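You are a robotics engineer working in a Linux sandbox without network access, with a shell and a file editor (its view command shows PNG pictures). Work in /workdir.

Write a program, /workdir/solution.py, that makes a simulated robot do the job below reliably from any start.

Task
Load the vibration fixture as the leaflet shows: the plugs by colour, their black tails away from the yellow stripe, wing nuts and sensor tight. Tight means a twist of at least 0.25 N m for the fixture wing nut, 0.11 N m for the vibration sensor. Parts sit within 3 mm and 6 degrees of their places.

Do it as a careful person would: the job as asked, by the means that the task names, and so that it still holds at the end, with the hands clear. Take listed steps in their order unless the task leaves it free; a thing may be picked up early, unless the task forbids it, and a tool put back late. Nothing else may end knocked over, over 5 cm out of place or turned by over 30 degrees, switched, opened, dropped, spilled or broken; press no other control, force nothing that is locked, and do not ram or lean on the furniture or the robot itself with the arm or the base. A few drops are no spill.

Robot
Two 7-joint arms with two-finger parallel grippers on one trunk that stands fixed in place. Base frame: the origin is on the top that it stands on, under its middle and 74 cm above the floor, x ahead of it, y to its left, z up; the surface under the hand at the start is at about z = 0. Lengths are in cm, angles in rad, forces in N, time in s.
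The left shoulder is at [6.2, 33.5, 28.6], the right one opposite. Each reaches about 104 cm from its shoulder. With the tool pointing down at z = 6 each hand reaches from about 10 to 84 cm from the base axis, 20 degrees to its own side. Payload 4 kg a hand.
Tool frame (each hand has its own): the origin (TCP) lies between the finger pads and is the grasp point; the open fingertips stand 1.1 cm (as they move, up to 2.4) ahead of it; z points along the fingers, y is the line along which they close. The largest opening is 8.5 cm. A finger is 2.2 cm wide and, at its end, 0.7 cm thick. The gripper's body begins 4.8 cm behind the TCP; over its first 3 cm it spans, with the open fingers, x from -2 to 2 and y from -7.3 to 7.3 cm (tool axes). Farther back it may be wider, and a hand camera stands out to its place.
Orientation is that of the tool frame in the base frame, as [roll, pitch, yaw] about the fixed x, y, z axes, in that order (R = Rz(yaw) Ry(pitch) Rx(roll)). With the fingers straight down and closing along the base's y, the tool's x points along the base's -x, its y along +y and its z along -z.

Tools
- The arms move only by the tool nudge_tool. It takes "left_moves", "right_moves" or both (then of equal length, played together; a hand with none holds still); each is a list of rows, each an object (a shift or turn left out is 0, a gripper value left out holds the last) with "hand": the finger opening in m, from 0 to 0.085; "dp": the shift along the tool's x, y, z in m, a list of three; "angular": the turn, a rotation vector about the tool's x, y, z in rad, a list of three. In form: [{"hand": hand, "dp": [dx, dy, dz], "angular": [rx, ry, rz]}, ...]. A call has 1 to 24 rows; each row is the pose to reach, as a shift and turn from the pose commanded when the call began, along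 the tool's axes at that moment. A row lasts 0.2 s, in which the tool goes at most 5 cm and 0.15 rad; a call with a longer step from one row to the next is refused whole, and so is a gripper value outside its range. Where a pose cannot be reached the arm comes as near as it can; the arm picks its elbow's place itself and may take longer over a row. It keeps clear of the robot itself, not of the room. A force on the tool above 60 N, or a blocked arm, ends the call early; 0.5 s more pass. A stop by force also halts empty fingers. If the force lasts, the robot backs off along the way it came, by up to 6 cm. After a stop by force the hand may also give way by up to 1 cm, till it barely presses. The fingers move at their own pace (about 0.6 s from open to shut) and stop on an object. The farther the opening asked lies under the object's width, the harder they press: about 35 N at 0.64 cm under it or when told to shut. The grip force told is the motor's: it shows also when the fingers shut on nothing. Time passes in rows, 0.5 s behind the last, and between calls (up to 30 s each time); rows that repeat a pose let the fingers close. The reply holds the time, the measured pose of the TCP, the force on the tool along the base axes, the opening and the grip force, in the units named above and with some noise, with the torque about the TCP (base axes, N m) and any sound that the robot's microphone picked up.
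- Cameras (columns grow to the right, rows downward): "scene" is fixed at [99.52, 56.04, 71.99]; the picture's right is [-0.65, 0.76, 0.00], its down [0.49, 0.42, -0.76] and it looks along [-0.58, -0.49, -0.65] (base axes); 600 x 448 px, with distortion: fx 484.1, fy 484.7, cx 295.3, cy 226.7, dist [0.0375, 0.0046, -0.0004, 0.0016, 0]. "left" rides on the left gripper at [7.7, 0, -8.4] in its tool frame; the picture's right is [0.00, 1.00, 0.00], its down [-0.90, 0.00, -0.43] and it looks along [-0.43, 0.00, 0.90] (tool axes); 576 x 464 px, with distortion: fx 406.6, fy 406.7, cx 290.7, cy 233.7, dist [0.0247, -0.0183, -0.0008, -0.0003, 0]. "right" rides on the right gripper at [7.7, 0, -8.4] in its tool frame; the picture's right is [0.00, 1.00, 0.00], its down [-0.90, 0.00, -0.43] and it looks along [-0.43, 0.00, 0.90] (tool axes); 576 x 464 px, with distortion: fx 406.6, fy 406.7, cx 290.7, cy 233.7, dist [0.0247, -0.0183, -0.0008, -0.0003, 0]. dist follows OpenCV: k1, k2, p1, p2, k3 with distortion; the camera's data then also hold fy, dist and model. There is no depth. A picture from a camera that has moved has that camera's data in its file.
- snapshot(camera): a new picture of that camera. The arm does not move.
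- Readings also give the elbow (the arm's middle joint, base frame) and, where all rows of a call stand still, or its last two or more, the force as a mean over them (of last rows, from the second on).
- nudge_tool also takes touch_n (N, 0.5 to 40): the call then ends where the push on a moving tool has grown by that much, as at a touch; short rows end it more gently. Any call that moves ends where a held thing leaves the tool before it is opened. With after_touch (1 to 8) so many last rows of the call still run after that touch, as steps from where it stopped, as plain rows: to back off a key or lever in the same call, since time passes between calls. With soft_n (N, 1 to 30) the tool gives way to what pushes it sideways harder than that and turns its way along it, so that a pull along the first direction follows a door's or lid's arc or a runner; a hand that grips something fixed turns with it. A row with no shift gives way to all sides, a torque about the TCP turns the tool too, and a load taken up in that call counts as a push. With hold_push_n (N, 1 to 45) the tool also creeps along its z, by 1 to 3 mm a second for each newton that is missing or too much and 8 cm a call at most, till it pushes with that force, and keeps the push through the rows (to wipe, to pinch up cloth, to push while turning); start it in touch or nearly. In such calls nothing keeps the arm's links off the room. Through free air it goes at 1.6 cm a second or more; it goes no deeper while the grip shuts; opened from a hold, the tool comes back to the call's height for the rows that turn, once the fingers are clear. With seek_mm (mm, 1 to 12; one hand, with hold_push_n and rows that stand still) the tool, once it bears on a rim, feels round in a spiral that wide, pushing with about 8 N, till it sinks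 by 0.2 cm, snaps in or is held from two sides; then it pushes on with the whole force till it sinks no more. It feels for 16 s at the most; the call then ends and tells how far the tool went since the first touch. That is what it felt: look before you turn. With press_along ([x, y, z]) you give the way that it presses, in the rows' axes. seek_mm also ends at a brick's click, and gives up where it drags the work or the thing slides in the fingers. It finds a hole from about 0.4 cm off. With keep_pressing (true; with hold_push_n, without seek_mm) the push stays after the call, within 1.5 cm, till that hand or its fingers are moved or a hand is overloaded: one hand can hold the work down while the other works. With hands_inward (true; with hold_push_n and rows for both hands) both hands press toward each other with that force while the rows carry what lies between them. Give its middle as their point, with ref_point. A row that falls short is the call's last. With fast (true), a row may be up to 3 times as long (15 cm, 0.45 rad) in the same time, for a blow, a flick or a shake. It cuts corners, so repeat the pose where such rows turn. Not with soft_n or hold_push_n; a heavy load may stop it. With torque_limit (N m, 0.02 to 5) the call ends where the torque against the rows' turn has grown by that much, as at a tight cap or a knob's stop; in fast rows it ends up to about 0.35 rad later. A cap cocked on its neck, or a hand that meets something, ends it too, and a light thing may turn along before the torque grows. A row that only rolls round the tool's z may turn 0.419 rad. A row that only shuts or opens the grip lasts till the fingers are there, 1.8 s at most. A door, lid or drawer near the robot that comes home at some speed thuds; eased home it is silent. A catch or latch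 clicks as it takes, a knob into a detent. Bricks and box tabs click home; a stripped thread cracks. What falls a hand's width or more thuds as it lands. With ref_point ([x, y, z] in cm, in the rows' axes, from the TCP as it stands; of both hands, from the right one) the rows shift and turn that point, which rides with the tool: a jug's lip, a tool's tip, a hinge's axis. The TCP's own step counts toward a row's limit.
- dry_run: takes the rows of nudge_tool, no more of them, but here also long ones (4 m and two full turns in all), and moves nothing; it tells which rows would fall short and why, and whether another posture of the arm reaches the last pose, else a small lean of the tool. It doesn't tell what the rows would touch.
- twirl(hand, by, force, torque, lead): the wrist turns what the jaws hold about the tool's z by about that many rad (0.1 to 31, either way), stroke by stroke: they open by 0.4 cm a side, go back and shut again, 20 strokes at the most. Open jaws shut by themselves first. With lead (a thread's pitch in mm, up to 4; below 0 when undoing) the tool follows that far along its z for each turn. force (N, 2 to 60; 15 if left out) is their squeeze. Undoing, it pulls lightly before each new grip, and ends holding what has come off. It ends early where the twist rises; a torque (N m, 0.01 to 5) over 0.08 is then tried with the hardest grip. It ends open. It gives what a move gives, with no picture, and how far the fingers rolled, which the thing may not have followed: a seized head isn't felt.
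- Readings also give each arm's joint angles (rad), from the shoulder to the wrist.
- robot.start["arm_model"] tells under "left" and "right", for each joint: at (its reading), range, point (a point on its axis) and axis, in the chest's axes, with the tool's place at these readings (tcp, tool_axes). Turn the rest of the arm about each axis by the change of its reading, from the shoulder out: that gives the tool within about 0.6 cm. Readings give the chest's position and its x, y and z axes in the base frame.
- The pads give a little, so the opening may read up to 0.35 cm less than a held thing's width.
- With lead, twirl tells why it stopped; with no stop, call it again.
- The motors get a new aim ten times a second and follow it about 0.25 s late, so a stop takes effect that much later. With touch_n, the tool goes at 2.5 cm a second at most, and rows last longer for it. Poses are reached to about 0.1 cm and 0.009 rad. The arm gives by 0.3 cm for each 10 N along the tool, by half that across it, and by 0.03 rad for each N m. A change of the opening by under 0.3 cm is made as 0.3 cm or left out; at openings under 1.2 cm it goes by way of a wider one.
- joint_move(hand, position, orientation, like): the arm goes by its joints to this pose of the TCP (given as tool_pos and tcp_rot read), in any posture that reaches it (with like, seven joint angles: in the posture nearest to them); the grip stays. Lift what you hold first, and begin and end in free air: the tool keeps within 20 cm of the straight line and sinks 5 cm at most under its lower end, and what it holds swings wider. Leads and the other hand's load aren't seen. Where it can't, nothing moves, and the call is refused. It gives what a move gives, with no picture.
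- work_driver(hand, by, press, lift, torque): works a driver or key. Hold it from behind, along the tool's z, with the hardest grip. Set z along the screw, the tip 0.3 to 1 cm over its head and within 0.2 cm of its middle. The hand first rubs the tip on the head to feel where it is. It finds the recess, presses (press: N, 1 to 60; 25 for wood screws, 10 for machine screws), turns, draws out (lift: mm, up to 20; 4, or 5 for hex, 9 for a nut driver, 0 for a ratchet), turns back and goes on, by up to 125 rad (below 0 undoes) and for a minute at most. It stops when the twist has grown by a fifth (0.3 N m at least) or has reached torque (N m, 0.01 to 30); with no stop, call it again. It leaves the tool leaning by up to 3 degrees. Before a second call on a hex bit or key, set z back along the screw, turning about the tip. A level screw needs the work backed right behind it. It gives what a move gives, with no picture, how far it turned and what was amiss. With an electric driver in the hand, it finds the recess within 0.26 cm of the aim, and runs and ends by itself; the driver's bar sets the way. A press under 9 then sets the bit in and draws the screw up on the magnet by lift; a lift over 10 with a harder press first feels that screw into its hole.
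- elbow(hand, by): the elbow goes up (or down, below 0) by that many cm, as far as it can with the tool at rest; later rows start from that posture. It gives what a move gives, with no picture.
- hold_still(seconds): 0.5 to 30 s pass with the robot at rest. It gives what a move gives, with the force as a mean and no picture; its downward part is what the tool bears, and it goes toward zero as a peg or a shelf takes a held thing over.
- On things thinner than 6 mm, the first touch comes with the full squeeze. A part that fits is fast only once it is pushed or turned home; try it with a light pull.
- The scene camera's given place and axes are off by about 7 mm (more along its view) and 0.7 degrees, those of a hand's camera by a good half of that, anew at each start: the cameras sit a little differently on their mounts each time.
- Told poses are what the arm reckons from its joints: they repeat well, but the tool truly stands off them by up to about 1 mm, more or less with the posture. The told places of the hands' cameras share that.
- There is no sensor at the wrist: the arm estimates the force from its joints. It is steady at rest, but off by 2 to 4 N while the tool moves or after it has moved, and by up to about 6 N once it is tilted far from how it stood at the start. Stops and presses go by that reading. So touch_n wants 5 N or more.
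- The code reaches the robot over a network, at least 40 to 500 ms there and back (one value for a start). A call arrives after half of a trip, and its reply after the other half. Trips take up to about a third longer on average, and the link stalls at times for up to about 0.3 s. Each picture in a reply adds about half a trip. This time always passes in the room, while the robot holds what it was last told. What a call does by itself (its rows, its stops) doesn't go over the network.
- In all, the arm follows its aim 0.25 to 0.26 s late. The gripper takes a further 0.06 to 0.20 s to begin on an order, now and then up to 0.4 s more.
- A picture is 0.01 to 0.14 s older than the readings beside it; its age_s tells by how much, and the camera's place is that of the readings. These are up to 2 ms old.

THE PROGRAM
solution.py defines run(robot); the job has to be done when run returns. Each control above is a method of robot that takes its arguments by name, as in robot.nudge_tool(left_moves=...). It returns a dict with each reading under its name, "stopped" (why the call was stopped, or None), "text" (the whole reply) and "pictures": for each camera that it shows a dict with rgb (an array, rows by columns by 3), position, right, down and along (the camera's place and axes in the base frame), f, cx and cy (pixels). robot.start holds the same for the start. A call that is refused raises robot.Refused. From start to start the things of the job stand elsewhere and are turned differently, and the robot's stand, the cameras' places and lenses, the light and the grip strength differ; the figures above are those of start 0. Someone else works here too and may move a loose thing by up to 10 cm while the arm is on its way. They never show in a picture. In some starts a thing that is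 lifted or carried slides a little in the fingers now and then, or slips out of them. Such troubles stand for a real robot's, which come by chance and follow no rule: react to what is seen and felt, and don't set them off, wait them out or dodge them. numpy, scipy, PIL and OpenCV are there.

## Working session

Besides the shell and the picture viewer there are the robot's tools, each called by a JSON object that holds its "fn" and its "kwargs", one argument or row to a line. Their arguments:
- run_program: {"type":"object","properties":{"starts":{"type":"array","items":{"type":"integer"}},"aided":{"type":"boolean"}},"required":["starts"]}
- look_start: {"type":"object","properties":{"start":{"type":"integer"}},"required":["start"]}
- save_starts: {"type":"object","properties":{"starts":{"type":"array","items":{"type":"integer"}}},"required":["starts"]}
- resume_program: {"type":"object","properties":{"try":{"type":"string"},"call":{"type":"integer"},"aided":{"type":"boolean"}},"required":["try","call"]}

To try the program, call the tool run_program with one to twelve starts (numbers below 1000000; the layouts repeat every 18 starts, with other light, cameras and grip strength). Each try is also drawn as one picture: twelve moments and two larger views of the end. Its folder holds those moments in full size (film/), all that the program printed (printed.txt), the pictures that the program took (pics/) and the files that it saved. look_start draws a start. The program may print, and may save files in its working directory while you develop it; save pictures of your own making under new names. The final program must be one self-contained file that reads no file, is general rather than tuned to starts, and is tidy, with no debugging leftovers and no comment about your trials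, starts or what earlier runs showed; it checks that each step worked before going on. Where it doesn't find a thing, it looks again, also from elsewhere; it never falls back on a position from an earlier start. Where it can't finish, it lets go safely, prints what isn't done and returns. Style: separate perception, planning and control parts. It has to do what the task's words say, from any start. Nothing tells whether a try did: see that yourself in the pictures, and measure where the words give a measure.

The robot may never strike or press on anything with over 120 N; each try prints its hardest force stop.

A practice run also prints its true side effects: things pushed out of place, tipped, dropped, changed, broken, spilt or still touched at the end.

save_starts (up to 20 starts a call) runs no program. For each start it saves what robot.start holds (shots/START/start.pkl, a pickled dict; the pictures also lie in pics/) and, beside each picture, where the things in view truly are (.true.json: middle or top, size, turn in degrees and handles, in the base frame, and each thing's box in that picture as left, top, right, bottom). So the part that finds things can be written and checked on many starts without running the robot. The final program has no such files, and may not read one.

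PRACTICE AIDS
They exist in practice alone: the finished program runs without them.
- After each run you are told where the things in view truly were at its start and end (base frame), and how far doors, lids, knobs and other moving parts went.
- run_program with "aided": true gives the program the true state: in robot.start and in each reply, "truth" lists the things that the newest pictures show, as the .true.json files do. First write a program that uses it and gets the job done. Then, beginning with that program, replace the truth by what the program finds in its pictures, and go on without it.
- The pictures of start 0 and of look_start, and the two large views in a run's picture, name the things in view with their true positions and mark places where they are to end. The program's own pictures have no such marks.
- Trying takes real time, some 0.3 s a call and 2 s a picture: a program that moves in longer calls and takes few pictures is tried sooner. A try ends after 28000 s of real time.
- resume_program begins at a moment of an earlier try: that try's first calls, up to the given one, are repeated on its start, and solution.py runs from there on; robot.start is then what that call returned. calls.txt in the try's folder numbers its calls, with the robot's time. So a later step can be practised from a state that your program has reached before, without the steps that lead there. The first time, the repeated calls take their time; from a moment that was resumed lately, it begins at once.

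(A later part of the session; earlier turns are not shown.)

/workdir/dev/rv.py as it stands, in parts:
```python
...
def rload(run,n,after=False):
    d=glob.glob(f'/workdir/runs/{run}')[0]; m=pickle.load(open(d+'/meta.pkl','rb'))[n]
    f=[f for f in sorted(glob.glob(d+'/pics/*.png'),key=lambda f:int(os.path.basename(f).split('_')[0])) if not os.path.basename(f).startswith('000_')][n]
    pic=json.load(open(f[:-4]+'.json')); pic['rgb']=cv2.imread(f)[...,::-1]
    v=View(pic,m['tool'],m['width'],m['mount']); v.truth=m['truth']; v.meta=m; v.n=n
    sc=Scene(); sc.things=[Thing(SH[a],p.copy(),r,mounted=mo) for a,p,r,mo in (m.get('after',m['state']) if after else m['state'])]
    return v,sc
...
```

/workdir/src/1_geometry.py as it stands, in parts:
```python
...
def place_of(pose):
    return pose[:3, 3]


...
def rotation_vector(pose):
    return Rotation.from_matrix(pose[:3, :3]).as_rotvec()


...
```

```bash
cd /workdir; cat src/4b_work.py src/5_job.py; cat dev/harness.py; cat dev/rv.py; cat build.sh
```

```text
SURVEY = {'left': [(72, 16), (54, 28), (42, 8), (24, 26), (18, 2)],
          'right': [(20, -22), (30, -50), (42, -28), (66, -6)]}
SAFE_HEIGHT = 38.0


class Worker:
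    """The skills of the two arms: looking round, picking, putting down, mounting and screwing."""

    def __init__(self, robot):
        self.robot = robot
        self.arms = [Arm(robot, 'left'), Arm(robot, 'right')]
        self.scene = Scene()
        self.planner = Planner(self.scene, self.arms)
        self.active = None

    # Moving about

    def rest_pose(self, arm):
        outward = np.sign(arm.reach.shoulder[1])
        return shift(30, 55 * outward, 42) @ about_z(PI + 0.73 * outward) @ DOWN

    def clear_away(self):
        """Takes both hands up and out of the way."""
        for arm in self.arms:
            arm.move(raised(arm.aim, max(42 - arm.aim[2, 3], 0)))
            arm.swing_to(self.rest_pose(arm))

    def park(self):
        if self.active is not None:
            self.travel(self.active, self.rest_pose(self.active), 8.5)
            self.active = None

    def travel(self, arm, goal, opening=None):
        """Brings an arm to a pose by a clear way, after parking the other."""
        if arm is not self.active:
            self.park()
            self.active = arm
        for _ in range(3):
            space = self.planner.space(arm, max(arm.width, opening or 0), arm.load, arm.holds)
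            poses = space.route(arm.aim, goal)
            stopped = arm.follow(poses, opening) if poses else 'no clear way'
            if not stopped:
                arm.raise_elbow()
                return
            arm.move(raised(arm.aim, max(SAFE_HEIGHT - arm.aim[2, 3], 0)))
            above = [raised(goal, height - goal[2, 3]) for height in (SAFE_HEIGHT, 32, 26)]
            for pose in [pose for pose in above if space.allows(pose, 3.0)][:1]:
                arm.swing_to(pose)
        raise Trouble(f'the {arm.side} arm could not get to its place: {stopped}')

    # Looking round

    def view_of(self, arm, target, distance, turned=0.0):
        for tool in self.planner.viewpoints(arm, np.r_[target[:2], 0], distance, turned)[:1]:
            self.travel(arm, tool, None if arm.load else 8.5)
            return [arm.look()]
        return []

    def survey(self, round_number):
        """Pictures of the whole table; each further round looks from other places."""
        offset = np.array([(0, 0), (7, 7), (-7, -7)][round_number % 3])
        views = {arm: [view for spot in SURVEY[arm.side] for view in self.view_of(arm, spot + offset, 50, round_number)]
                 for arm in self.arms}
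        self.scene.take_stock(sum(views.values(), []))
        return views

    def get_bearings(self):
        """Finds the kit, and how each camera sits on its hand."""
        views = {arm: [] for arm in self.arms}
        for round_number in range(3):
            for arm, more in self.survey(round_number).items():
                views[arm] += more
            if not self.scene.missing():
                break
        if {BASE, LEAFLET} & set(self.scene.missing()):
            raise Trouble('the fixture base or the leaflet was not found')
        for arm in reversed(self.arms):
            self.calibrate(arm)
            for view in views[arm]:
                view.remount(arm.mount)
        self.scene.sharpen(sum(views.values(), []))

    def calibrate(self, arm):
        base, space = self.scene.base, self.planner.space(arm, 8.5)
        inward = np.arctan2(*(arm.reach.shoulder - base.middle)[1::-1])
        views = []
        for yaw, height, aside in ((-2, 24, 0), (0, 26, 7), (0, 24, 0), (0, 26, -7), (1, 17, 0), (2, 24, 0)):
            tool = raised(frame(place_of(base.pose)), height) @ about_z(inward + yaw) @ DOWN @ shift(y=aside)
            if space.allows(tool, 1.0):
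                self.travel(arm, tool, 8.5)
                views.append(arm.look())
        support = 0.0
        if len(views) > 3:
            arm.mount, support = calibrate(views, base, self.scene.besides(base))
        if support < 0.5:
            raise Trouble(f'the {arm.side} camera could not be calibrated on the fixture base')

    def search(self, arm, near):
        """Looks for what is missing, first around a point and then all over the table."""
        for distance, turned in ((32, 0.0), (45, 1.6)):
            if self.scene.missing():
                self.scene.take_stock(self.view_of(arm, near, distance, turned))
        for round_number in range(3):
            if self.scene.missing():
                self.survey(round_number)

    def inspect(self, arm, thing):
        """Measures a loose thing from the hand's present pose; searches for it if it isn't there."""
        views = [arm.look()]
        if thing.shape is NUT:
            space = self.planner.space(arm, arm.width)
            for tool in [tool for tool in (arm.aim @ shift(y=4), arm.aim @ shift(y=-4)) if space.allows(tool, 0.5)][:1]:
                arm.move(tool)
                views.append(arm.look())
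        if self.scene.recognise(views, thing, 3.0):
            return True
        self.search(arm, thing.middle)
        return False

    # Picking and putting down

    def pick(self, transfer):
        """Grips a thing from the hover above it and lifts it; tells whether it is in the hand."""
        arm, grip, thing, tool = transfer.arm, transfer.grip, transfer.thing, transfer.pick
        self.travel(arm, tool @ shift(z=-3.2), grip.opening)
        if grip.by_tips:
            reached = 0.3 < arm.feel(raised(tool, -0.9)) < 1.1
            arm.move(raised(arm.aim, -0.02))
        else:
            reached = arm.feel(tool) < 0.25
        if reached:
            arm.grip(grip.width - 0.6 if grip.by_tips else 0)
        if reached and -0.3 < arm.width - grip.width < 0.35:
            arm.load, arm.holds = thing, grip.holds if grip.by_tips else inverse(arm.aim) @ thing.pose
            arm.move(raised(arm.aim, 3), stride=1.5)
            return True
        thing.failed_grips.append(grip.name)
        arm.grip(grip.opening)
        arm.move(transfer.hover)
        return False

    def put_down(self, transfer):
        """Sets what the hand holds on the mat, lets go and backs off."""
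        arm, thing, grip = transfer.arm, transfer.thing, transfer.grip
        place = transfer.goal @ inverse(arm.holds)
        self.travel(arm, raised(place, transfer.lead))
        arm.feel(raised(place, -0.8), 5.0)
        arm.release(grip.opening + 0.6)
        arm.move(raised(arm.aim, 5))
        thing.pose, thing.rest, thing.failed_grips = transfer.outcome.pose, transfer.outcome.rest, []

    # Mounting

    def sight(self, transfer, seat):
        """Carries the part over its seat, and measures the fixture and the part's place in the fingers."""
        arm, thing = transfer.arm, transfer.thing
        for _ in range(3):
            self.travel(arm, raised(seat(), transfer.lead) @ inverse(arm.holds))
            view = arm.look()
            thing.pose = view.tool @ arm.holds
            if not self.scene.track_held(view, thing):
                raise Trouble(f'the {thing.shape.name} is not seen in the fingers')
            arm.holds = inverse(view.tool) @ thing.pose
            if self.scene.track_fixture(view):
                return view
            for far_view in self.view_of(arm, self.scene.base.middle, 45):
                self.scene.track_fixture(far_view, search=True)
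        raise Trouble('the fixture is not seen where it was')

    def align(self, arm, pose, points):
        """Brings the held part to a pose, trying again till the arm's readings put the given points of it there."""
        tool = pose @ inverse(arm.holds)
        for attempt in range(5):
            arm.follow(straight(arm.aim, tool, stride=1.0) + [tool])
            miss = apply(arm.pose @ arm.holds, points) - apply(pose, points)
            if np.linalg.norm(miss[:, :2], axis=1).max() < 0.05 + 0.005 * attempt:
                return
            arm.move(raised(tool, 0.5))

    def slide_on(self, arm, seat):
        """Lowers a saddle or the bar over both studs; tells whether it got down to its seat."""
        holes, back = [(-STUD_X, 0, 0), (STUD_X, 0, 0)], inverse(arm.holds)
        for x, y, yaw in ((0, 0, 0), (0.12, 0, 0), (-0.12, 0, 0), (0, 0.12, 0), (0, -0.12, 0), (0, 0, 0.013), (0, 0, -0.013)):
            trial = seat @ shift(x, y) @ about_z(yaw)
            self.align(arm, raised(trial, STUD_TOP + 0.5 - seat[2, 3]), holes)
            for force in (6.0, 10.0, 14.0):
                arm.feel(raised(trial, -0.5) @ back, force)
                height = arm.load.pose[2, 3]
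                if height < seat[2, 3] + 0.3:
                    return True
                if height > STUD_TOP - 0.5:
                    break
        return False

    def lay_in(self, arm, seat):
        """Lowers a plug into its pocket; tells whether it got down to the pocket's floor."""
        for along in (0, 0.15, -0.15):
            trial = seat @ shift(along)
            self.align(arm, raised(trial, 1.3), [(0, 0, 0)])
            if arm.feel(raised(trial, -0.03) @ inverse(arm.holds), 5.0) < 0.2:
                return True
        return False

    def start_on(self, arm, seat, stud_top):
        """Sets a nut or the sensor on its stud; tells whether the stud went into it."""
        entered = seat[2, 3] + THREADS[arm.load.shape].entry
        ring = [(0.13 * np.cos(angle), 0.13 * np.sin(angle)) for angle in np.arange(6) * PI / 3]
        for x, y in [(0, 0)] + ring:
            trial = seat @ shift(x, y)
            self.align(arm, raised(trial, stud_top + 0.6 - seat[2, 3]), [(0, 0, 0)])
            left = arm.feel(raised(trial, entered - 0.5 - seat[2, 3]) @ inverse(arm.holds))
            if left > 0.1 and arm.load.pose[2, 3] < (entered + stud_top) / 2:
                return True
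        return False

    def screw_down(self, arm, seat, stroke):
        """Turns a started part stroke by stroke; tells whether it became tight."""
        shape, holds = arm.load.shape, arm.holds
        thread, arm.load = THREADS[shape], None
        centred = frame(place_of(arm.pose @ holds), arm.aim[:3, :3])
        arm.move(raised(arm.aim, 0.1))
        lowest, sink = (seat @ inverse(holds))[2, 3], thread.pitch * stroke / (2 * PI)
        for number in range(int((thread.entry + 0.5) / sink)):
            start, left = arm.aim, stroke
            step = 0.4 if (number + 3) * sink < thread.entry else 0.2
            while left > 0.03 and arm.roll(left, step, np.clip(arm.aim[2, 3] - lowest, 0, sink * left / stroke),
                                           torque_limit=thread.stop_twist):
                if self.proves_tight(arm, thread):
                    return True
                left = stroke - apart(start, arm.aim)[1]
            arm.grip(thread.opening)
            arm.roll(-stroke, 0.4)
            arm.move(raised(centred, arm.aim[2, 3] - centred[2, 3]))
            arm.grip(NUT_SPAN - 0.7 if shape is NUT and stroke < PI and number % 2 == 0 else 0)
        arm.grip(thread.opening)
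        return False

    def proves_tight(self, arm, thread):
        """Takes a fresh grip, so that no twist is left in the arm, and tries whether the part resists the proof twist."""
        squeeze = arm.width - 0.7
        arm.grip(thread.opening)
        arm.grip(squeeze)
        if not arm.roll(0.45, 0.05, torque_limit=thread.proof_twist):
            return False
        arm.grip(thread.opening)
        return True


# ======================================================================================
# The job
# ======================================================================================

# As the leaflet shows them: with the yellow stripe in front, from left to right.
PLUG_ROWS = (('blue', 'orange', 'grey'), ('grey', 'blue', 'orange'))


@dataclass(eq=False)
class Task:
    """One part to mount: its seat is given in the frame of the part that carries it, in all equivalent turns."""
    name: str
    shape: Shape
    carrier: object  # the task whose part carries this one; None for the base
    seat: np.ndarray
    turns: int
    part: Thing = None


def leaflet_steps():
    """The leaflet's steps in their order, each a list of tasks that may be done in any order."""
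    steps = []
    for layer, (level, colours) in enumerate(zip(('lower', 'upper'), PLUG_ROWS)):
        saddle = Task(f'{level} saddle', SADDLE, None, shift(z=PLATE + layer * SLEEVE), 2)
        steps += [[saddle], [
            Task(f'{level} {colour} plug', PLUGS[colour], saddle,
                 shift(slot * POCKET_PITCH, 0, SADDLE_FLOOR + PLUG_WIDTH / 2) @ about_z(PI / 2), 1)
            for slot, colour in enumerate(colours, -1)]]
    bar = Task('clamp bar', BAR, None, shift(z=PLATE + 2 * SLEEVE), 2)
    nuts = [Task(f'{side} wing nut', NUT, None, shift(x, 0, bar.seat[2, 3] + BAR_THICKNESS), 12)
            for side, x in (('left', -STUD_X), ('right', STUD_X))]
    return steps + [[bar], nuts, [Task('vibration sensor', SENSOR, bar, shift(z=BAR_THICKNESS), 12)]]


class Job(Worker):
    """Works through the leaflet, checking each part before going on to the next."""

    def __init__(self, robot):
        super().__init__(robot)
        self.steps = leaflet_steps()
        self.inspected = None

    def undone(self):
        return [task for step in self.steps for task in step if task.part is None]

    def seats(self, task):
        carrier = task.carrier.part if task.carrier else self.scene.base
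        return [carrier.pose @ task.seat @ about_z(2 * PI * k / task.turns) for k in range(task.turns)]

    def next_transfer(self, tasks):
        for task in tasks:
            loose = [thing for thing in self.scene.all(task.shape) if not thing.mounted]
            for things in ([thing for thing in loose if thing is self.current], loose):
                transfers = list(filter(None, (self.planner.plan(thing, self.seats(task)) for thing in things)))
                if transfers:
                    return task, min(transfers, key=lambda transfer: transfer.cost)
        raise Trouble(f'no way was found to take the {tasks[0].name} to its seat')

    def do_all(self):
        self.clear_away()
        self.get_bearings()
        for step in self.steps:
            self.do_step(step)

    def do_step(self, step):
        self.current = None
        for _ in range(24 * len(step)):
            tasks = [task for task in step if task.part is None]
            if not tasks:
                return
            task, transfer = self.next_transfer(tasks)
            arm, self.current = transfer.arm, transfer.thing
            try:
                if self.inspected != (arm, transfer.thing) or apart(arm.aim, transfer.hover)[0] > 7:
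                    self.travel(arm, transfer.hover, transfer.grip.opening)
                    self.inspected = (arm, transfer.thing) if self.inspect(arm, transfer.thing) else None
                    continue
                self.inspected = None
                if self.pick(transfer):
                    self.put_down(transfer) if transfer.outcome else self.mount(task, transfer)
            except Slipped:
                self.scene.things.remove(transfer.thing)
                arm.release(transfer.grip.opening + 0.6)
                self.search(arm, transfer.thing.middle)
        raise Trouble(f'the {tasks[0].name} could not be mounted')

    def mount(self, task, transfer):
        arm, thing = transfer.arm, transfer.thing
        turn_number = np.argmin([apart(seat, transfer.goal)[1] for seat in self.seats(task)])
        view = self.sight(transfer, lambda: self.seats(task)[turn_number])
        if task.carrier:
            self.scene.track_part(view, task.carrier.part)
        seat = self.seats(task)[turn_number]
        if thing.shape in THREADS:
            stud_top = STUD_TOP if thing.shape is NUT else seat[2, 3] + BAR_STUD_TOP - BAR_THICKNESS
            done = self.start_on(arm, seat, stud_top) and self.screw_down(arm, seat, transfer.stroke)
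            thing.pose = frame(place_of(seat), (arm.aim @ arm.holds)[:3, :3])
        else:
            done = self.slide_on(arm, seat) if thing.shape in (SADDLE, BAR) else self.lay_in(arm, seat)
            if done:
                arm.release(transfer.grip.opening)
                thing.pose = seat
        if not done:
            raise Trouble(f'the {task.name} did not go onto its seat')
        arm.move(raised(arm.aim, 7))
        view = arm.look()
        self.scene.track_fixture(view)
        if not self.scene.track_part(view, thing):
            raise Trouble(f'the {task.name} is not seen on its seat')
        if thing.shape is SADDLE and turn_number:
            thing.pose = thing.pose @ about_z(PI)
        thing.mounted, task.part = True, thing


def run(robot):
    job = Job(robot)
    try:
        job.do_all()
    except (Trouble, robot.Refused) as trouble:
        print(f'Stopped: {trouble}. Not done: {", ".join(task.name for task in job.undone())}.')
    job.park()


# ---- development harness ----
import pickle, time, traceback, functools
_log = open('log.txt', 'w'); _depth = [0]; _meta = []; _job = [None]; _truth = [None]; _sim = [0]
def P(*a): print('  ' * _depth[0] + ' '.join(map(str, a)), file=_log, flush=True)
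def _r(x, n=2): return np.round(np.asarray(x, float), n).tolist()
def _s(x):
    if isinstance(x, Thing): return f'<{x.shape.name} {x.rest} {_r(x.middle)} yaw {np.degrees(yaw_of(x.floor)):.1f} s{x.score:.2f}>'
    if isinstance(x, Transfer): return f'<T {x.arm.side} {_s(x.thing)} grip {_r(x.grip.name)} to {_r(place_of(x.goal), 1)} {x.outcome.rest if x.outcome else "seat"} st{x.stroke:.1f} c{x.cost:.1f}>'
    if isinstance(x, Arm): return x.side
    if isinstance(x, Task): return x.name
    if isinstance(x, View): return f'v{x.n}'
    if isinstance(x, np.ndarray): return str(_r(place_of(x)) if x.shape == (4, 4) else _r(x))
    if isinstance(x, (list, tuple)): return '[' + ','.join(map(_s, x[:9])) + ']'
    if isinstance(x, float): return f'{x:.2f}'
    if isinstance(x, dict) or callable(x): return '..'
    return str(x)[:90]
def _truth_of(t):
    T = [u for u in _truth[0] or [] if t.shape.name.split()[-1] in u['name'] and t.shape.name.split()[0] in u['name']]
    if not T: return ''
    u = min(T, key=lambda u: np.linalg.norm(np.array(u['centre']) - t.middle)); return f"TRUE {u['centre']} yaw {u['yaw']} tilt {u['tilt']} z {u['foot_top_z']}"
def _trace(cls, name, brief=False):
    f = getattr(cls, name)
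    @functools.wraps(f)
    def g(self, *a, **k):
        if not brief: P(name, *map(_s, a))
        before = [(x, x.pose.copy()) for x in a if isinstance(x, Thing)] or ([(self.base, self.base.pose.copy())] if name == 'track_fixture' else [])
        _depth[0] += 1; t = time.process_time()
        try: r = f(self, *a, **k)
        except Exception as e:
            P('!!', type(e).__name__, e); raise
        finally: _depth[0] -= 1
        more = ''.join(f' d{_r(place_of(inverse(p) @ x.pose))} r{_r(np.degrees(rotation_vector(inverse(p) @ x.pose)), 1)} {_truth_of(x)}' for x, p in before if cls is Scene)
        if brief: P(name, *map(_s, a), '->', _s(r), more, f'cpu{time.process_time() - t:.1f}')
        elif r is not None: P('=>', name, _s(r))
        if cls is Scene and _meta: _meta[-1]['after'] = _state()
        return r
    setattr(cls, name, g)
def _state(): return [(t.shape.name, t.pose.copy(), t.rest, t.mounted) for t in _job[0].scene.things]
for n in 'survey calibrate search inspect pick put_down sight slide_on lay_in start_on screw_down proves_tight'.split():
    if hasattr(Worker, n): _trace(Worker, n)
for n in ('mount',): _trace(Job, n)
_trace(Job, 'next_transfer', True)
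for n in 'take_stock sharpen recognise track_fixture track_part track_held'.split(): _trace(Scene, n, True)
_look = Arm.look
def _look2(self):
    v = _look(self); v.n = len(_meta)
    _meta.append(dict(side=self.side, tool=v.tool, width=v.opening, mount=self.mount, state=_state(), truth=_truth[0], time=_sim[0], holds=self.holds))
    pickle.dump(_meta, open('meta.pkl', 'wb')); return v
Arm.look = _look2
class _Robot:
    def __init__(s, r): s._r = r; s.start = r.start; s.Refused = r.Refused
    def __getattr__(s, n):
        def call(**k):
            r = getattr(s._r, n)(**k); _truth[0] = r.get('truth', _truth[0]); _sim[0] = r.get('time_s', _sim[0])
            h = k.get('hand') or ('left' if 'left_moves' in k else 'right' if 'right_moves' in k else None)
            if h:
                rows = k.get(h + '_moves', []); st = (r['stopped'] or '').replace('stopped in ', '').split(';')[0][:70]
                opts = {a: b for a, b in k.items() if a not in ('left_moves', 'right_moves', 'hand', 'position', 'orientation', 'like')}
                snd = [l for l in r['text'].split('\n') if 'sound' in l.lower() or 'heard' in l.lower()]
                P('.', r['time_s'], n[:5], h[0], len(rows), *([f"h{rows[0]['hand'] * 100:.1f}"] if rows and 'hand' in rows[0] else []), opts or '', r[h + '_tool_pos'], 'w', r[h + '_width'], 'F', r[h + '_wrist_force'], 'Mz', r[h + '_moment'][2], 'q', _r(r[h + '_joint angles'][2::2], 1), st, *snd)
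            return r
        return call
_run = run
_init = Job.__init__
def _init2(self, robot): _job[0] = self; _init(self, robot)
Job.__init__ = _init2
def run(robot):
    t = time.time()
    try: _run(_Robot(robot))
    except Exception:
        P(traceback.format_exc()); print(traceback.format_exc()[-600:])
    pickle.dump(_meta, open('meta.pkl', 'wb'))
    P('END sim', _sim[0], 'real', round(time.time() - t), 'cpu', round(time.process_time()), 'undone', [t.name for t in _job[0].undone()])
exec(open('/workdir/dev/pv.py').read())
import json
SH={s.name:s for s in KIT}
def rload(run,n,after=False):
    d=glob.glob(f'/workdir/runs/{run}')[0]; m=pickle.load(open(d+'/meta.pkl','rb'))[n]
    f=[f for f in sorted(glob.glob(d+'/pics/*.png'),key=lambda f:int(os.path.basename(f).split('_')[0])) if not os.path.basename(f).startswith('000_')][n]
    pic=json.load(open(f[:-4]+'.json')); pic['rgb']=cv2.imread(f)[...,::-1]
    v=View(pic,m['tool'],m['width'],m['mount']); v.truth=m['truth']; v.meta=m; v.n=n
    sc=Scene(); sc.things=[Thing(SH[a],p.copy(),r,mounted=mo) for a,p,r,mo in (m.get('after',m['state']) if after else m['state'])]
    return v,sc
def show(items,nc=2,scl=1.4,box=None):
    ims=[]
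    for it in items:
        run,n=it.split(':'); v,sc=rload(run,int(n),True)
        T=[t for t in sc.things if t.shape is not LEAFLET and shown(v,t)>0.05]
        im=overlay(v,T,sc.things,sc=scl,box=box and (apply(v.tool,(0,0,box[0])),box[1])); cv2.putText(im,it,(3,14),0,.5,(0,255,255),1); ims.append(im)
    sheet(ims,nc)
if __name__=='__main__' and sys.argv[0].endswith('rv.py'):
    a=sys.argv[1:]; box=None
    if a[2].startswith('b'): box=tuple(map(int,a.pop(2)[1:].split(',')))
    show(a[2:],int(a[0]),float(a[1]),box)
#!/bin/bash
cd /workdir
python - "$1" <<'P'
import glob,sys
text='\n\n\n'.join(open(f).read().strip('\n') for f in sorted(glob.glob('src/*.py')))+'\n'
if sys.argv[1]!='final': text+=open('dev/harness.py').read()
compile(text,'solution.py','exec'); open('solution.py','w').write(text); print(text.count('\n'),'lines')
P
```

```bash
cd /workdir; cat dev/pv.py; for k in 0 8 14; do echo == $k; grep -v "^ *\. " runs/023_start$k/log.txt | cut -c1-250; done; ls runs/023_start0/pics | head -60 | tr '\n' ' '
```

```text
import sys,glob,pickle,time,os
os.environ['OMP_NUM_THREADS']='1'; os.environ['OPENBLAS_NUM_THREADS']='1'
for f in sorted(glob.glob('/workdir/src/*.py')): exec(compile(open(f).read(),f,'exec'))
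np.set_printoptions(precision=3,suppress=True,linewidth=200)
def load(f,mount=np.eye(4)):
    d=pickle.load(open(f,'rb')); v=View(d['pic'],d['tool'],d['width'],mount); v.truth=d.get('truth'); v.name=f; return v
def true_thing(t):
    n=t['name']; P=shift(t['centre'][0],t['centre'][1],0)@about_z(np.radians(t['yaw']))
    if n=='fixture base': return Thing(BASE,P)
    if n=='plug saddle': return Thing(SADDLE,P)
    if n=='clamp bar': return Thing(BAR,P)
    if 'field plug' in n: s=PLUGS[n.split()[0]]; return Thing(s,P@about_z(PI/2)@s.rests['level'])
    if n=='fixture wing nut':
        r='level' if t['tilt']>45 else 'upright'; return Thing(NUT,P@NUT.rests[r],r)
    if n=='vibration sensor': return Thing(SENSOR,P@about_z(PI/2)@SENSOR.rests['level'])
    if n=='leaflet': return Thing(LEAFLET,P@shift(y=-9.65))
def true_things(T): return [x for x in map(true_thing,T) if x]
def overlay(v,things,others=(),sc=2,box=None,edges=True):
    im=cv2.resize(np.clip(v.rgb[...,::-1],0,255).astype(np.uint8),None,fx=sc,fy=sc,interpolation=cv2.INTER_CUBIC)
    cs,_=cv2.findContours(cv2.resize((~v.usable).astype(np.uint8),None,fx=sc,fy=sc),cv2.RETR_LIST,cv2.CHAIN_APPROX_NONE); cv2.drawContours(im,cs,-1,(255,255,0),1)
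    for t in things:
        p,n,e,w=match_edges(v,t,others,2.5)
        if not len(p): continue
        u=v.project(apply(t.pose,p)); m=e-(u*n).sum(1)
        for a,k,ww in zip((u+.5)*sc-.5,m,w): cv2.circle(im,tuple(np.round(a*16).astype(int).tolist()),16,(255,0,255) if abs(k)<1 and ww>.1 else (0,0,255),-1,cv2.LINE_AA,4)
    if box is not None:
        c=(v.project(box[0][None])[0]*sc).astype(int); r=box[1]; im=cv2.copyMakeBorder(im,r,r,r,r,0); c=np.clip(c,0,[im.shape[1]-2*r,im.shape[0]-2*r]); im=im[c[1]:c[1]+2*r,c[0]:c[0]+2*r]
    return im
def sheet(ims,nc,out='/workdir/pics/m.png'):
    H=max(i.shape[0] for i in ims);W=max(i.shape[1] for i in ims); a=[cv2.copyMakeBorder(i,0,H-i.shape[0],0,W-i.shape[1],0) for i in ims]
    while len(a)%nc: a.append(a[0]*0)
    cv2.imwrite(out,np.vstack([np.hstack(a[i:i+nc]) for i in range(0,len(a),nc)]))
def motion(x): return frame(x[:3])@turn(x[3:6])
== 0
survey 0
  take_stock [v0,v1,v2,v3,v4,v5,v6,v7,v8] -> None  cpu56.1
=> survey ..
calibrate right
calibrate left
sharpen [v0,v1,v2,v3,v4,v5,v6,v7,v8] -> None  cpu0.5
next_transfer [lower saddle] -> [lower saddle,<T left <saddle level [64.95, 28.61, 1.78] yaw 9.6 s0.98> grip [2.3, 0.0, 0.0, 0.0, 4.57] to [44.9, 12.6, 1.4] seat st0.0 c2.0>]  cpu0.4
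inspect left <saddle level [64.95, 28.61, 1.78] yaw 9.6 s0.98>
  recognise [v21] <saddle level [64.0, 28.32, 1.78] yaw 9.6 s0.74> 3.00 -> True  d[-0.98, -0.13, -0.0] r[-0.0, -0.0, -0.0] TRUE [65.0, 28.5, 1.8] yaw 10.0 tilt 0 z [0.0, 3.6] cpu0.1
=> inspect True
next_transfer [lower saddle] -> [lower saddle,<T left <saddle level [64.0, 28.32, 1.78] yaw 9.6 s0.74> grip [2.3, 0.0, 0.0, 0.0, 4.57] to [44.9, 12.6, 1.4] seat st0.0 c1.1>]  cpu0.2
pick <T left <saddle level [64.0, 28.32, 1.78] yaw 9.6 s0.74> grip [2.3, 0.0, 0.0, 0.0, 4.57] to [44.9, 12.6, 1.4] seat st0.0 c1.1>
=> pick True
mount lower saddle <T left <saddle level [64.0, 28.32, 4.78] yaw 9.6 s0.74> grip [2.3, 0.0, 0.0, 0.0, 4.57] to [44.9, 12.6, 1.4] seat st0.0 c1.1>
  sight <T left <saddle level [64.0, 28.32, 4.78] yaw 9.6 s0.74> grip [2.3, 0.0, 0.0, 0.0, 4.57] to [44.9, 12.6, 1.4] seat st0.0 c1.1> ..
    track_held v22 <saddle level [44.91, 12.52, 14.78] yaw 2.4 s0.74> -> True  d[0.02, -0.04, 0.01] r[-0.0, -0.0, -0.2] TRUE [45.9, 12.6, 14.8] yaw 3.0 tilt 0 z [13.0, 16.7] cpu0.3
    track_fixture v22 -> True  d[-0.01, 0.04, -0.0] r[0.0, -0.0, -0.1] TRUE [44.9, 12.6, 5.7] yaw 3.0 tilt 0 z [0.0, 11.5] cpu0.0
  => sight v22
  slide_on left [44.88, 12.61, 1.4]
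  => slide_on False
  !! Trouble the lower saddle did not go onto its seat
END sim 184.9 real 227 cpu 59 undone ['lower saddle', 'lower blue plug', 'lower orange plug', 'lower grey plug', 'upper saddle', 'upper grey plug', 'upper blue plug', 'upper orange plug', 'clamp bar', 'left wing nut', 'right wing nut', 'vibration sen
== 8
survey 0
  take_stock [v0,v1,v2,v3,v4,v5,v6,v7,v8] -> None  cpu56.5
=> survey ..
calibrate right
calibrate left
sharpen [v0,v1,v2,v3,v4,v5,v6,v7,v8] -> None  cpu0.5
next_transfer [lower saddle] -> [lower saddle,<T left <saddle level [71.01, 4.85, 1.78] yaw 172.5 s0.95> grip [-2.3, 3.14, 0.17, 0.0, 4.57] to [48.1, 16.3, 1.4] seat st0.0 c1.7>]  cpu0.4
inspect left <saddle level [71.01, 4.85, 1.78] yaw 172.5 s0.95>
  recognise [v21] <saddle level [69.95, 4.87, 1.78] yaw 172.6 s0.70> 3.00 -> True  d[1.05, 0.13, 0.0] r[0.0, 0.0, 0.1] TRUE [70.9, 4.6, 1.8] yaw 172.0 tilt 0 z [0.0, 3.6] cpu0.1
=> inspect True
next_transfer [lower saddle] -> [lower saddle,<T left <saddle level [69.95, 4.87, 1.78] yaw 172.6 s0.70> grip [-2.3, 3.14, 0.17, 0.0, 4.57] to [48.1, 16.3, 1.4] seat st0.0 c0.8>]  cpu0.2
pick <T left <saddle level [69.95, 4.87, 1.78] yaw 172.6 s0.70> grip [-2.3, 3.14, 0.17, 0.0, 4.57] to [48.1, 16.3, 1.4] seat st0.0 c0.8>
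=> pick True
mount lower saddle <T left <saddle level [69.95, 4.87, 4.78] yaw 172.6 s0.70> grip [-2.3, 3.14, 0.17, 0.0, 4.57] to [48.1, 16.3, 1.4] seat st0.0 c0.8>
  sight <T left <saddle level [69.95, 4.87, 4.78] yaw 172.6 s0.70> grip [-2.3, 3.14, 0.17, 0.0, 4.57] to [48.1, 16.3, 1.4] seat st0.0 c0.8> ..
    track_held v22 <saddle level [48.13, 16.92, 14.87] yaw -100.6 s0.70> -> True  d[-0.61, -0.02, 0.09] r[-0.0, 0.2, 0.0] TRUE [48.2, 17.4, 14.8] yaw -101.0 tilt 0 z [13.0, 16.7] cpu0.2
    track_fixture v22 -> True  d[0.01, 0.04, 0.0] r[0.0, 0.0, -0.2] TRUE [48.0, 16.2, 5.7] yaw -101.0 tilt 0 z [0.0, 11.5] cpu0.0
  => sight v22
  slide_on left [48.1, 16.31, 1.4]
  => slide_on False
  !! Trouble the lower saddle did not go onto its seat
END sim 189.4 real 230 cpu 60 undone ['lower saddle', 'lower blue plug', 'lower orange plug', 'lower grey plug', 'upper saddle', 'upper grey plug', 'upper blue plug', 'upper orange plug', 'clamp bar', 'left wing nut', 'right wing nut', 'vibration sen
== 14
survey 0
  take_stock [v0,v1,v2,v3,v4,v5,v6,v7,v8] -> None  cpu56.7
=> survey ..
calibrate right
calibrate left
sharpen [v0,v1,v2,v3,v4,v5,v6,v7,v8] -> None  cpu0.5
next_transfer [lower saddle] -> [lower saddle,<T right <saddle level [33.07, 21.83, 1.78] yaw 91.3 s0.98> grip [2.3, 0.0, 0.17, 0.0, 4.57] to [19.5, -3.4, 1.4] seat st0.0 c1.9>]  cpu0.6
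inspect right <saddle level [33.07, 21.83, 1.78] yaw 91.3 s0.98>
  recognise [v21] <saddle level [30.83, 23.18, 1.78] yaw 90.9 s0.52> 3.00 -> True  d[1.4, 2.22, -0.0] r[-0.0, -0.0, -0.3] TRUE [30.8, 31.5, 1.8] yaw -89.0 tilt 0 z [0.0, 3.6] cpu0.1
=> inspect True
next_transfer [lower saddle] -> [lower saddle,<T right <saddle level [30.83, 23.18, 1.78] yaw 90.9 s0.52> grip [0.0, 0.0, 0.17, 0.0, 4.57] to [19.5, -3.4, 1.4] seat st0.0 c2.1>]  cpu0.2
pick <T right <saddle level [30.83, 23.18, 1.78] yaw 90.9 s0.52> grip [0.0, 0.0, 0.17, 0.0, 4.57] to [19.5, -3.4, 1.4] seat st0.0 c2.1>
=> pick True
mount lower saddle <T right <saddle level [30.83, 23.18, 4.78] yaw 90.9 s0.52> grip [0.0, 0.0, 0.17, 0.0, 4.57] to [19.5, -3.4, 1.4] seat st0.0 c2.1>
  sight <T right <saddle level [30.83, 23.18, 4.78] yaw 90.9 s0.52> grip [0.0, 0.0, 0.17, 0.0, 4.57] to [19.5, -3.4, 1.4] seat st0.0 c2.1> ..
    track_held v22 <saddle level [19.42, -3.41, 14.78] yaw 174.0 s0.52> -> False  d[0.04, 0.01, 0.01] r[-0.0, 0.0, 0.1] TRUE [11.2, -2.5, 14.7] yaw -6.0 tilt 0 z [12.9, 16.6] cpu0.2
    !! Trouble the saddle is not seen in the fingers
  !! Trouble the saddle is not seen in the fingers
END sim 206.1 real 220 cpu 60 undone ['lower saddle', 'lower blue plug', 'lower orange plug', 'lower grey plug', 'upper saddle', 'upper grey plug', 'upper blue plug', 'upper orange plug', 'clamp bar', 'left wing nut', 'right wing nut', 'vibration sen
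000_left.json 000_left.png 000_right.json 000_right.png 000_scene.json 000_scene.png 010_left.json 010_left.png 013_left.json 013_left.png 017_left.json 017_left.png 020_left.json 020_left.png 024_left.json 024_left.png 031_right.json 031_right.png 035_right.json 035_right.png 038_right.json 038_right.png 042_right.json 042_right.png 046_right.json 046_right.png 051_right.json 051_right.png 054_right.json 054_right.png 057_right.json 057_right.png 061_right.json 061_right.png 064_right.json 064_right.png 071_left.json 071_left.png 074_left.json 074_left.png 078_left.json 078_left.png 081_left.json 081_left.png 084_left.json 084_left.png 088_left.json 088_left.png 091_left.json 091_left.png 099_left.json 099_left.png 
```

```bash
cd /workdir; cat > /tmp/a.py <<'E'
exec(open('/workdir/dev/rv.py').read().split("if __name__")[0])
for k in (0,8,14):
    v,sc=rload(f'023_start{k}',21)
    m=v.meta['mount']; print(k,place_of(m),np.degrees(rotation_vector(m)), v.usable.mean())
E
python /tmp/a.py; python dev/rv.py 2 1.3 023_start0:21 023_start0:22 023_start8:21 023_start8:22
```

```text
0 [-0.421 -0.103 -0.393] [ 0.085 -0.116 -0.041] 0.8164137332375478
8 [ 0.005 -0.188 -0.868] [-0.091  0.297 -0.152] 0.8141425706417624
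14 [ 0.06   0.117 -0.333] [-0.4    0.211  0.36 ] 0.7989104406130269
```

View /workdir/pics/m.png

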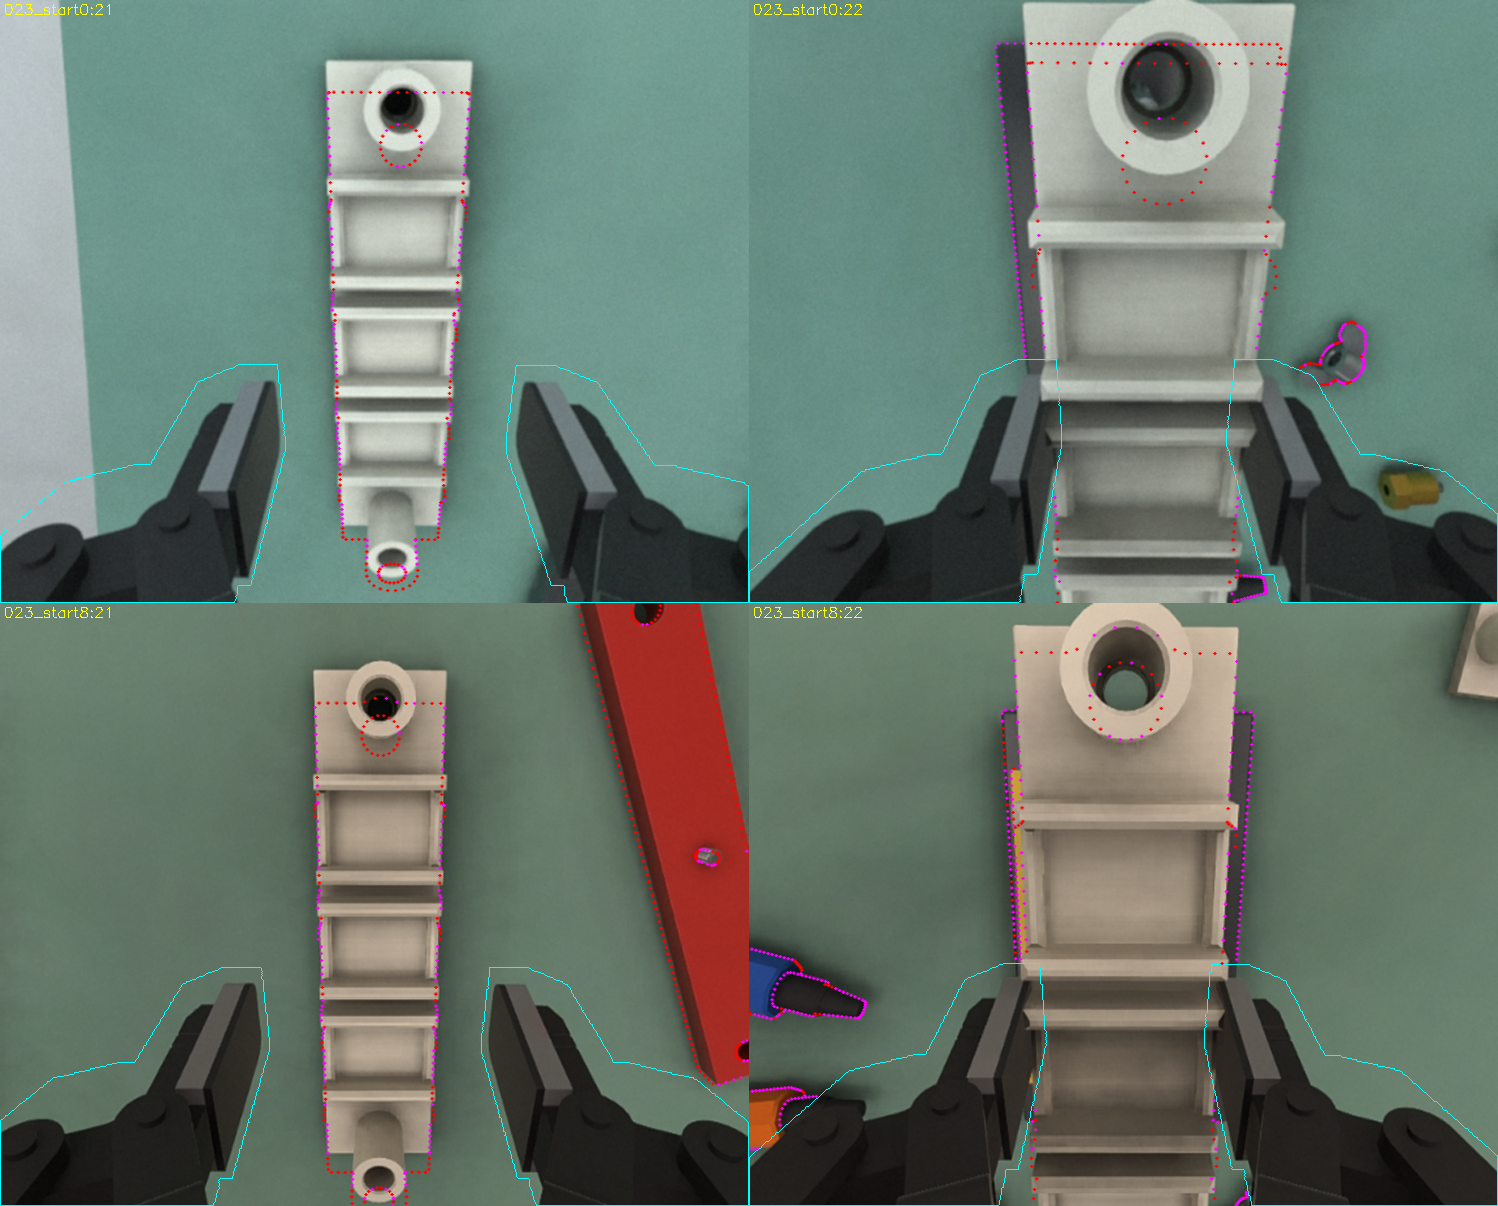

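```bash
cd /workdir; sed -n '/^pick/,$p' runs/023_start0/log.txt | cut -c1-230 | head -48
```

```text
pick <T left <saddle level [64.0, 28.32, 1.78] yaw 9.6 s0.74> grip [2.3, 0.0, 0.0, 0.0, 4.57] to [44.9, 12.6, 1.4] seat st0.0 c1.1>
  . 147.7 nudge l 2 h5.9  [66.26, 28.76, 5.49] w 5.93 F [-0.5, 0.2, 1.9] Mz 0.15 q [0.0, -0.0, -0.2] 
  . 149.7 nudge l 7 {'touch_n': 6.0} [66.27, 28.73, 2.28] w 5.93 F [0.6, -0.8, 0.5] Mz 0.27 q [0.0, -0.0, -0.2] 
  . 151.1 nudge l 2 h0.0  [66.26, 28.75, 2.31] w 4.6 F [1.3, -0.1, 1.2] Mz 0.25 q [0.0, -0.0, -0.2] 
  . 152.1 nudge l 2  [66.24, 28.76, 5.31] w 4.6 F [0.8, -1.2, -0.3] Mz -0.08 q [0.0, -0.0, -0.2] 
=> pick True
mount lower saddle <T left <saddle level [64.0, 28.32, 4.78] yaw 9.6 s0.74> grip [2.3, 0.0, 0.0, 0.0, 4.57] to [44.9, 12.6, 1.4] seat st0.0 c1.1>
  sight <T left <saddle level [64.0, 28.32, 4.78] yaw 9.6 s0.74> grip [2.3, 0.0, 0.0, 0.0, 4.57] to [44.9, 12.6, 1.4] seat st0.0 c1.1> ..
    . 154.8 nudge l 9  [47.19, 12.64, 15.33] w 4.6 F [-0.1, -0.4, 0.5] Mz 0.08 q [-0.0, 0.0, -0.5] 
    . 155.6 nudge l 1  [47.19, 12.66, 15.3] w 4.6 F [0.4, 0.4, -0.3] Mz 0.08 q [-0.0, 0.0, -0.5] 
    track_held v22 <saddle level [44.91, 12.52, 14.78] yaw 2.4 s0.74> -> True  d[0.02, -0.04, 0.01] r[-0.0, -0.0, -0.2] TRUE [45.9, 12.6, 14.8] yaw 3.0 tilt 0 z [13.0, 16.7] cpu0.3
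    track_fixture v22 -> True  d[-0.01, 0.04, -0.0] r[0.0, -0.0, -0.1] TRUE [44.9, 12.6, 5.7] yaw 3.0 tilt 0 z [0.0, 11.5] cpu0.0
  => sight v22
  slide_on left [44.88, 12.61, 1.4]
    . 157.2 nudge l 3  [47.08, 12.79, 14.34] w 4.6 F [0.5, -0.1, -0.1] Mz 0.18 q [-0.0, 0.0, -0.5] 
    . 158.2 nudge l 1  [47.17, 12.69, 14.82] w 4.6 F [-0.9, -0.9, -0.4] Mz 0.23 q [-0.0, 0.0, -0.5] 
    . 159.2 nudge l 2  [47.15, 12.73, 14.34] w 4.6 F [-0.4, 0.0, -0.7] Mz 0.16 q [-0.0, 0.0, -0.5] 
    . 160.5 nudge l 23 {'touch_n': 6.0} [47.19, 12.72, 13.78] w 4.6 F [-0.8, -0.6, 1.0] Mz 0.08 q [-0.0, 0.0, -0.5] row 3 (left hand): the force on the tool changed by as much as was ask
    . 161.5 nudge l 2  [47.28, 12.78, 14.26] w 4.6 F [-0.6, -1.8, 0.2] Mz -0.07 q [-0.0, 0.0, -0.5] 
    . 162.8 nudge l 23 {'touch_n': 6.0} [47.33, 12.76, 13.77] w 4.6 F [-0.4, -0.6, 2.4] Mz 0.0 q [-0.0, 0.0, -0.5] row 3 (left hand): the force on the tool changed by as much as was ask
    . 163.8 nudge l 2  [47.05, 12.76, 14.29] w 4.6 F [0.2, -0.2, 0.2] Mz 0.02 q [-0.0, 0.0, -0.5] 
    . 165.1 nudge l 23 {'touch_n': 6.0} [47.08, 12.73, 13.77] w 4.6 F [0.1, -0.4, 0.2] Mz 0.12 q [-0.0, 0.0, -0.5] row 3 (left hand): the force on the tool changed by as much as was ask
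    . 166.1 nudge l 2  [47.15, 12.82, 14.35] w 4.6 F [0.1, 0.1, -0.9] Mz -0.03 q [-0.0, 0.0, -0.5] 
    . 166.8 nudge l 1  [47.13, 12.84, 14.82] w 4.6 F [0.1, -0.4, -0.6] Mz -0.01 q [-0.0, 0.0, -0.5] 
    . 167.9 nudge l 2  [47.09, 12.87, 14.34] w 4.6 F [-0.2, -1.0, -0.2] Mz 0.09 q [-0.0, 0.0, -0.5] 
    . 168.7 nudge l 1  [47.15, 12.84, 14.82] w 4.6 F [0.8, -1.1, 0.3] Mz -0.02 q [-0.0, 0.0, -0.5] 
    . 169.7 nudge l 2  [47.1, 12.93, 14.32] w 4.6 F [0.8, -0.4, -0.3] Mz 0.0 q [-0.0, 0.0, -0.5] 
    . 170.5 nudge l 1  [47.13, 12.84, 14.81] w 4.6 F [0.1, 0.2, -0.3] Mz -0.01 q [-0.0, 0.0, -0.5] 
    . 171.6 nudge l 2  [47.15, 12.83, 14.29] w 4.6 F [0.3, -1.2, 0.6] Mz 0.03 q [-0.0, 0.0, -0.5] 
    . 172.8 nudge l 23 {'touch_n': 6.0} [47.17, 12.84, 13.77] w 4.6 F [-0.1, -0.6, 0.6] Mz 0.04 q [-0.0, 0.0, -0.5] row 3 (left hand): the force on the tool changed by as much as was ask
    . 173.8 nudge l 2  [47.2, 12.61, 14.26] w 4.6 F [0.5, 0.0, -0.3] Mz 0.02 q [-0.0, 0.0, -0.5] 
    . 174.6 nudge l 1  [47.16, 12.64, 14.79] w 4.6 F [0.0, 0.5, -0.3] Mz 0.06 q [-0.0, 0.0, -0.5] 
    . 175.7 nudge l 2  [47.13, 12.63, 14.31] w 4.6 F [0.5, -1.0, -0.9] Mz 0.05 q [-0.0, 0.0, -0.5] 
    . 176.9 nudge l 23 {'touch_n': 6.0} [47.16, 12.64, 13.75] w 4.6 F [0.7, -0.5, 1.1] Mz 0.08 q [-0.0, 0.0, -0.5] row 3 (left hand): the force on the tool changed by as much as was ask
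    . 177.9 nudge l 2  [47.16, 12.79, 14.31] w 4.6 F [-0.8, -0.6, 0.3] Mz -0.05 q [-0.0, 0.0, -0.5] 
    . 179.2 nudge l 23 {'touch_n': 6.0} [47.18, 12.76, 13.75] w 4.6 F [-0.4, 0.4, 0.8] Mz 0.06 q [-0.0, 0.0, -0.5] row 3 (left hand): the force on the tool changed by as much as was ask
    . 180.2 nudge l 2  [47.16, 12.71, 14.3] w 4.6 F [-0.8, -0.1, -1.5] Mz 0.09 q [-0.0, 0.0, -0.5] 
    . 181.5 nudge l 23 {'touch_n': 6.0} [47.16, 12.7, 13.75] w 4.6 F [0.2, -0.3, 1.1] Mz 0.17 q [-0.0, 0.0, -0.5] row 3 (left hand): the force on the tool changed by as much as was ask
  => slide_on False
  !! Trouble the lower saddle did not go onto its seat
. 184.9 nudge l 14 h8.5  [29.91, 55.05, 41.98] w 8.53 F [-1.3, 0.4, 1.3] Mz 0.08 q [0.5, -0.0, 0.0] 
END sim 184.9 real 227 cpu 59 undone ['lower saddle', 'lower blue plug', 'lower orange plug', 'lower grey plug', 'upper saddle', 'upper grey plug', 'upper blue plug', 'upper orange plug', 'clamp bar', 'left wing nut', 'right wing 
```

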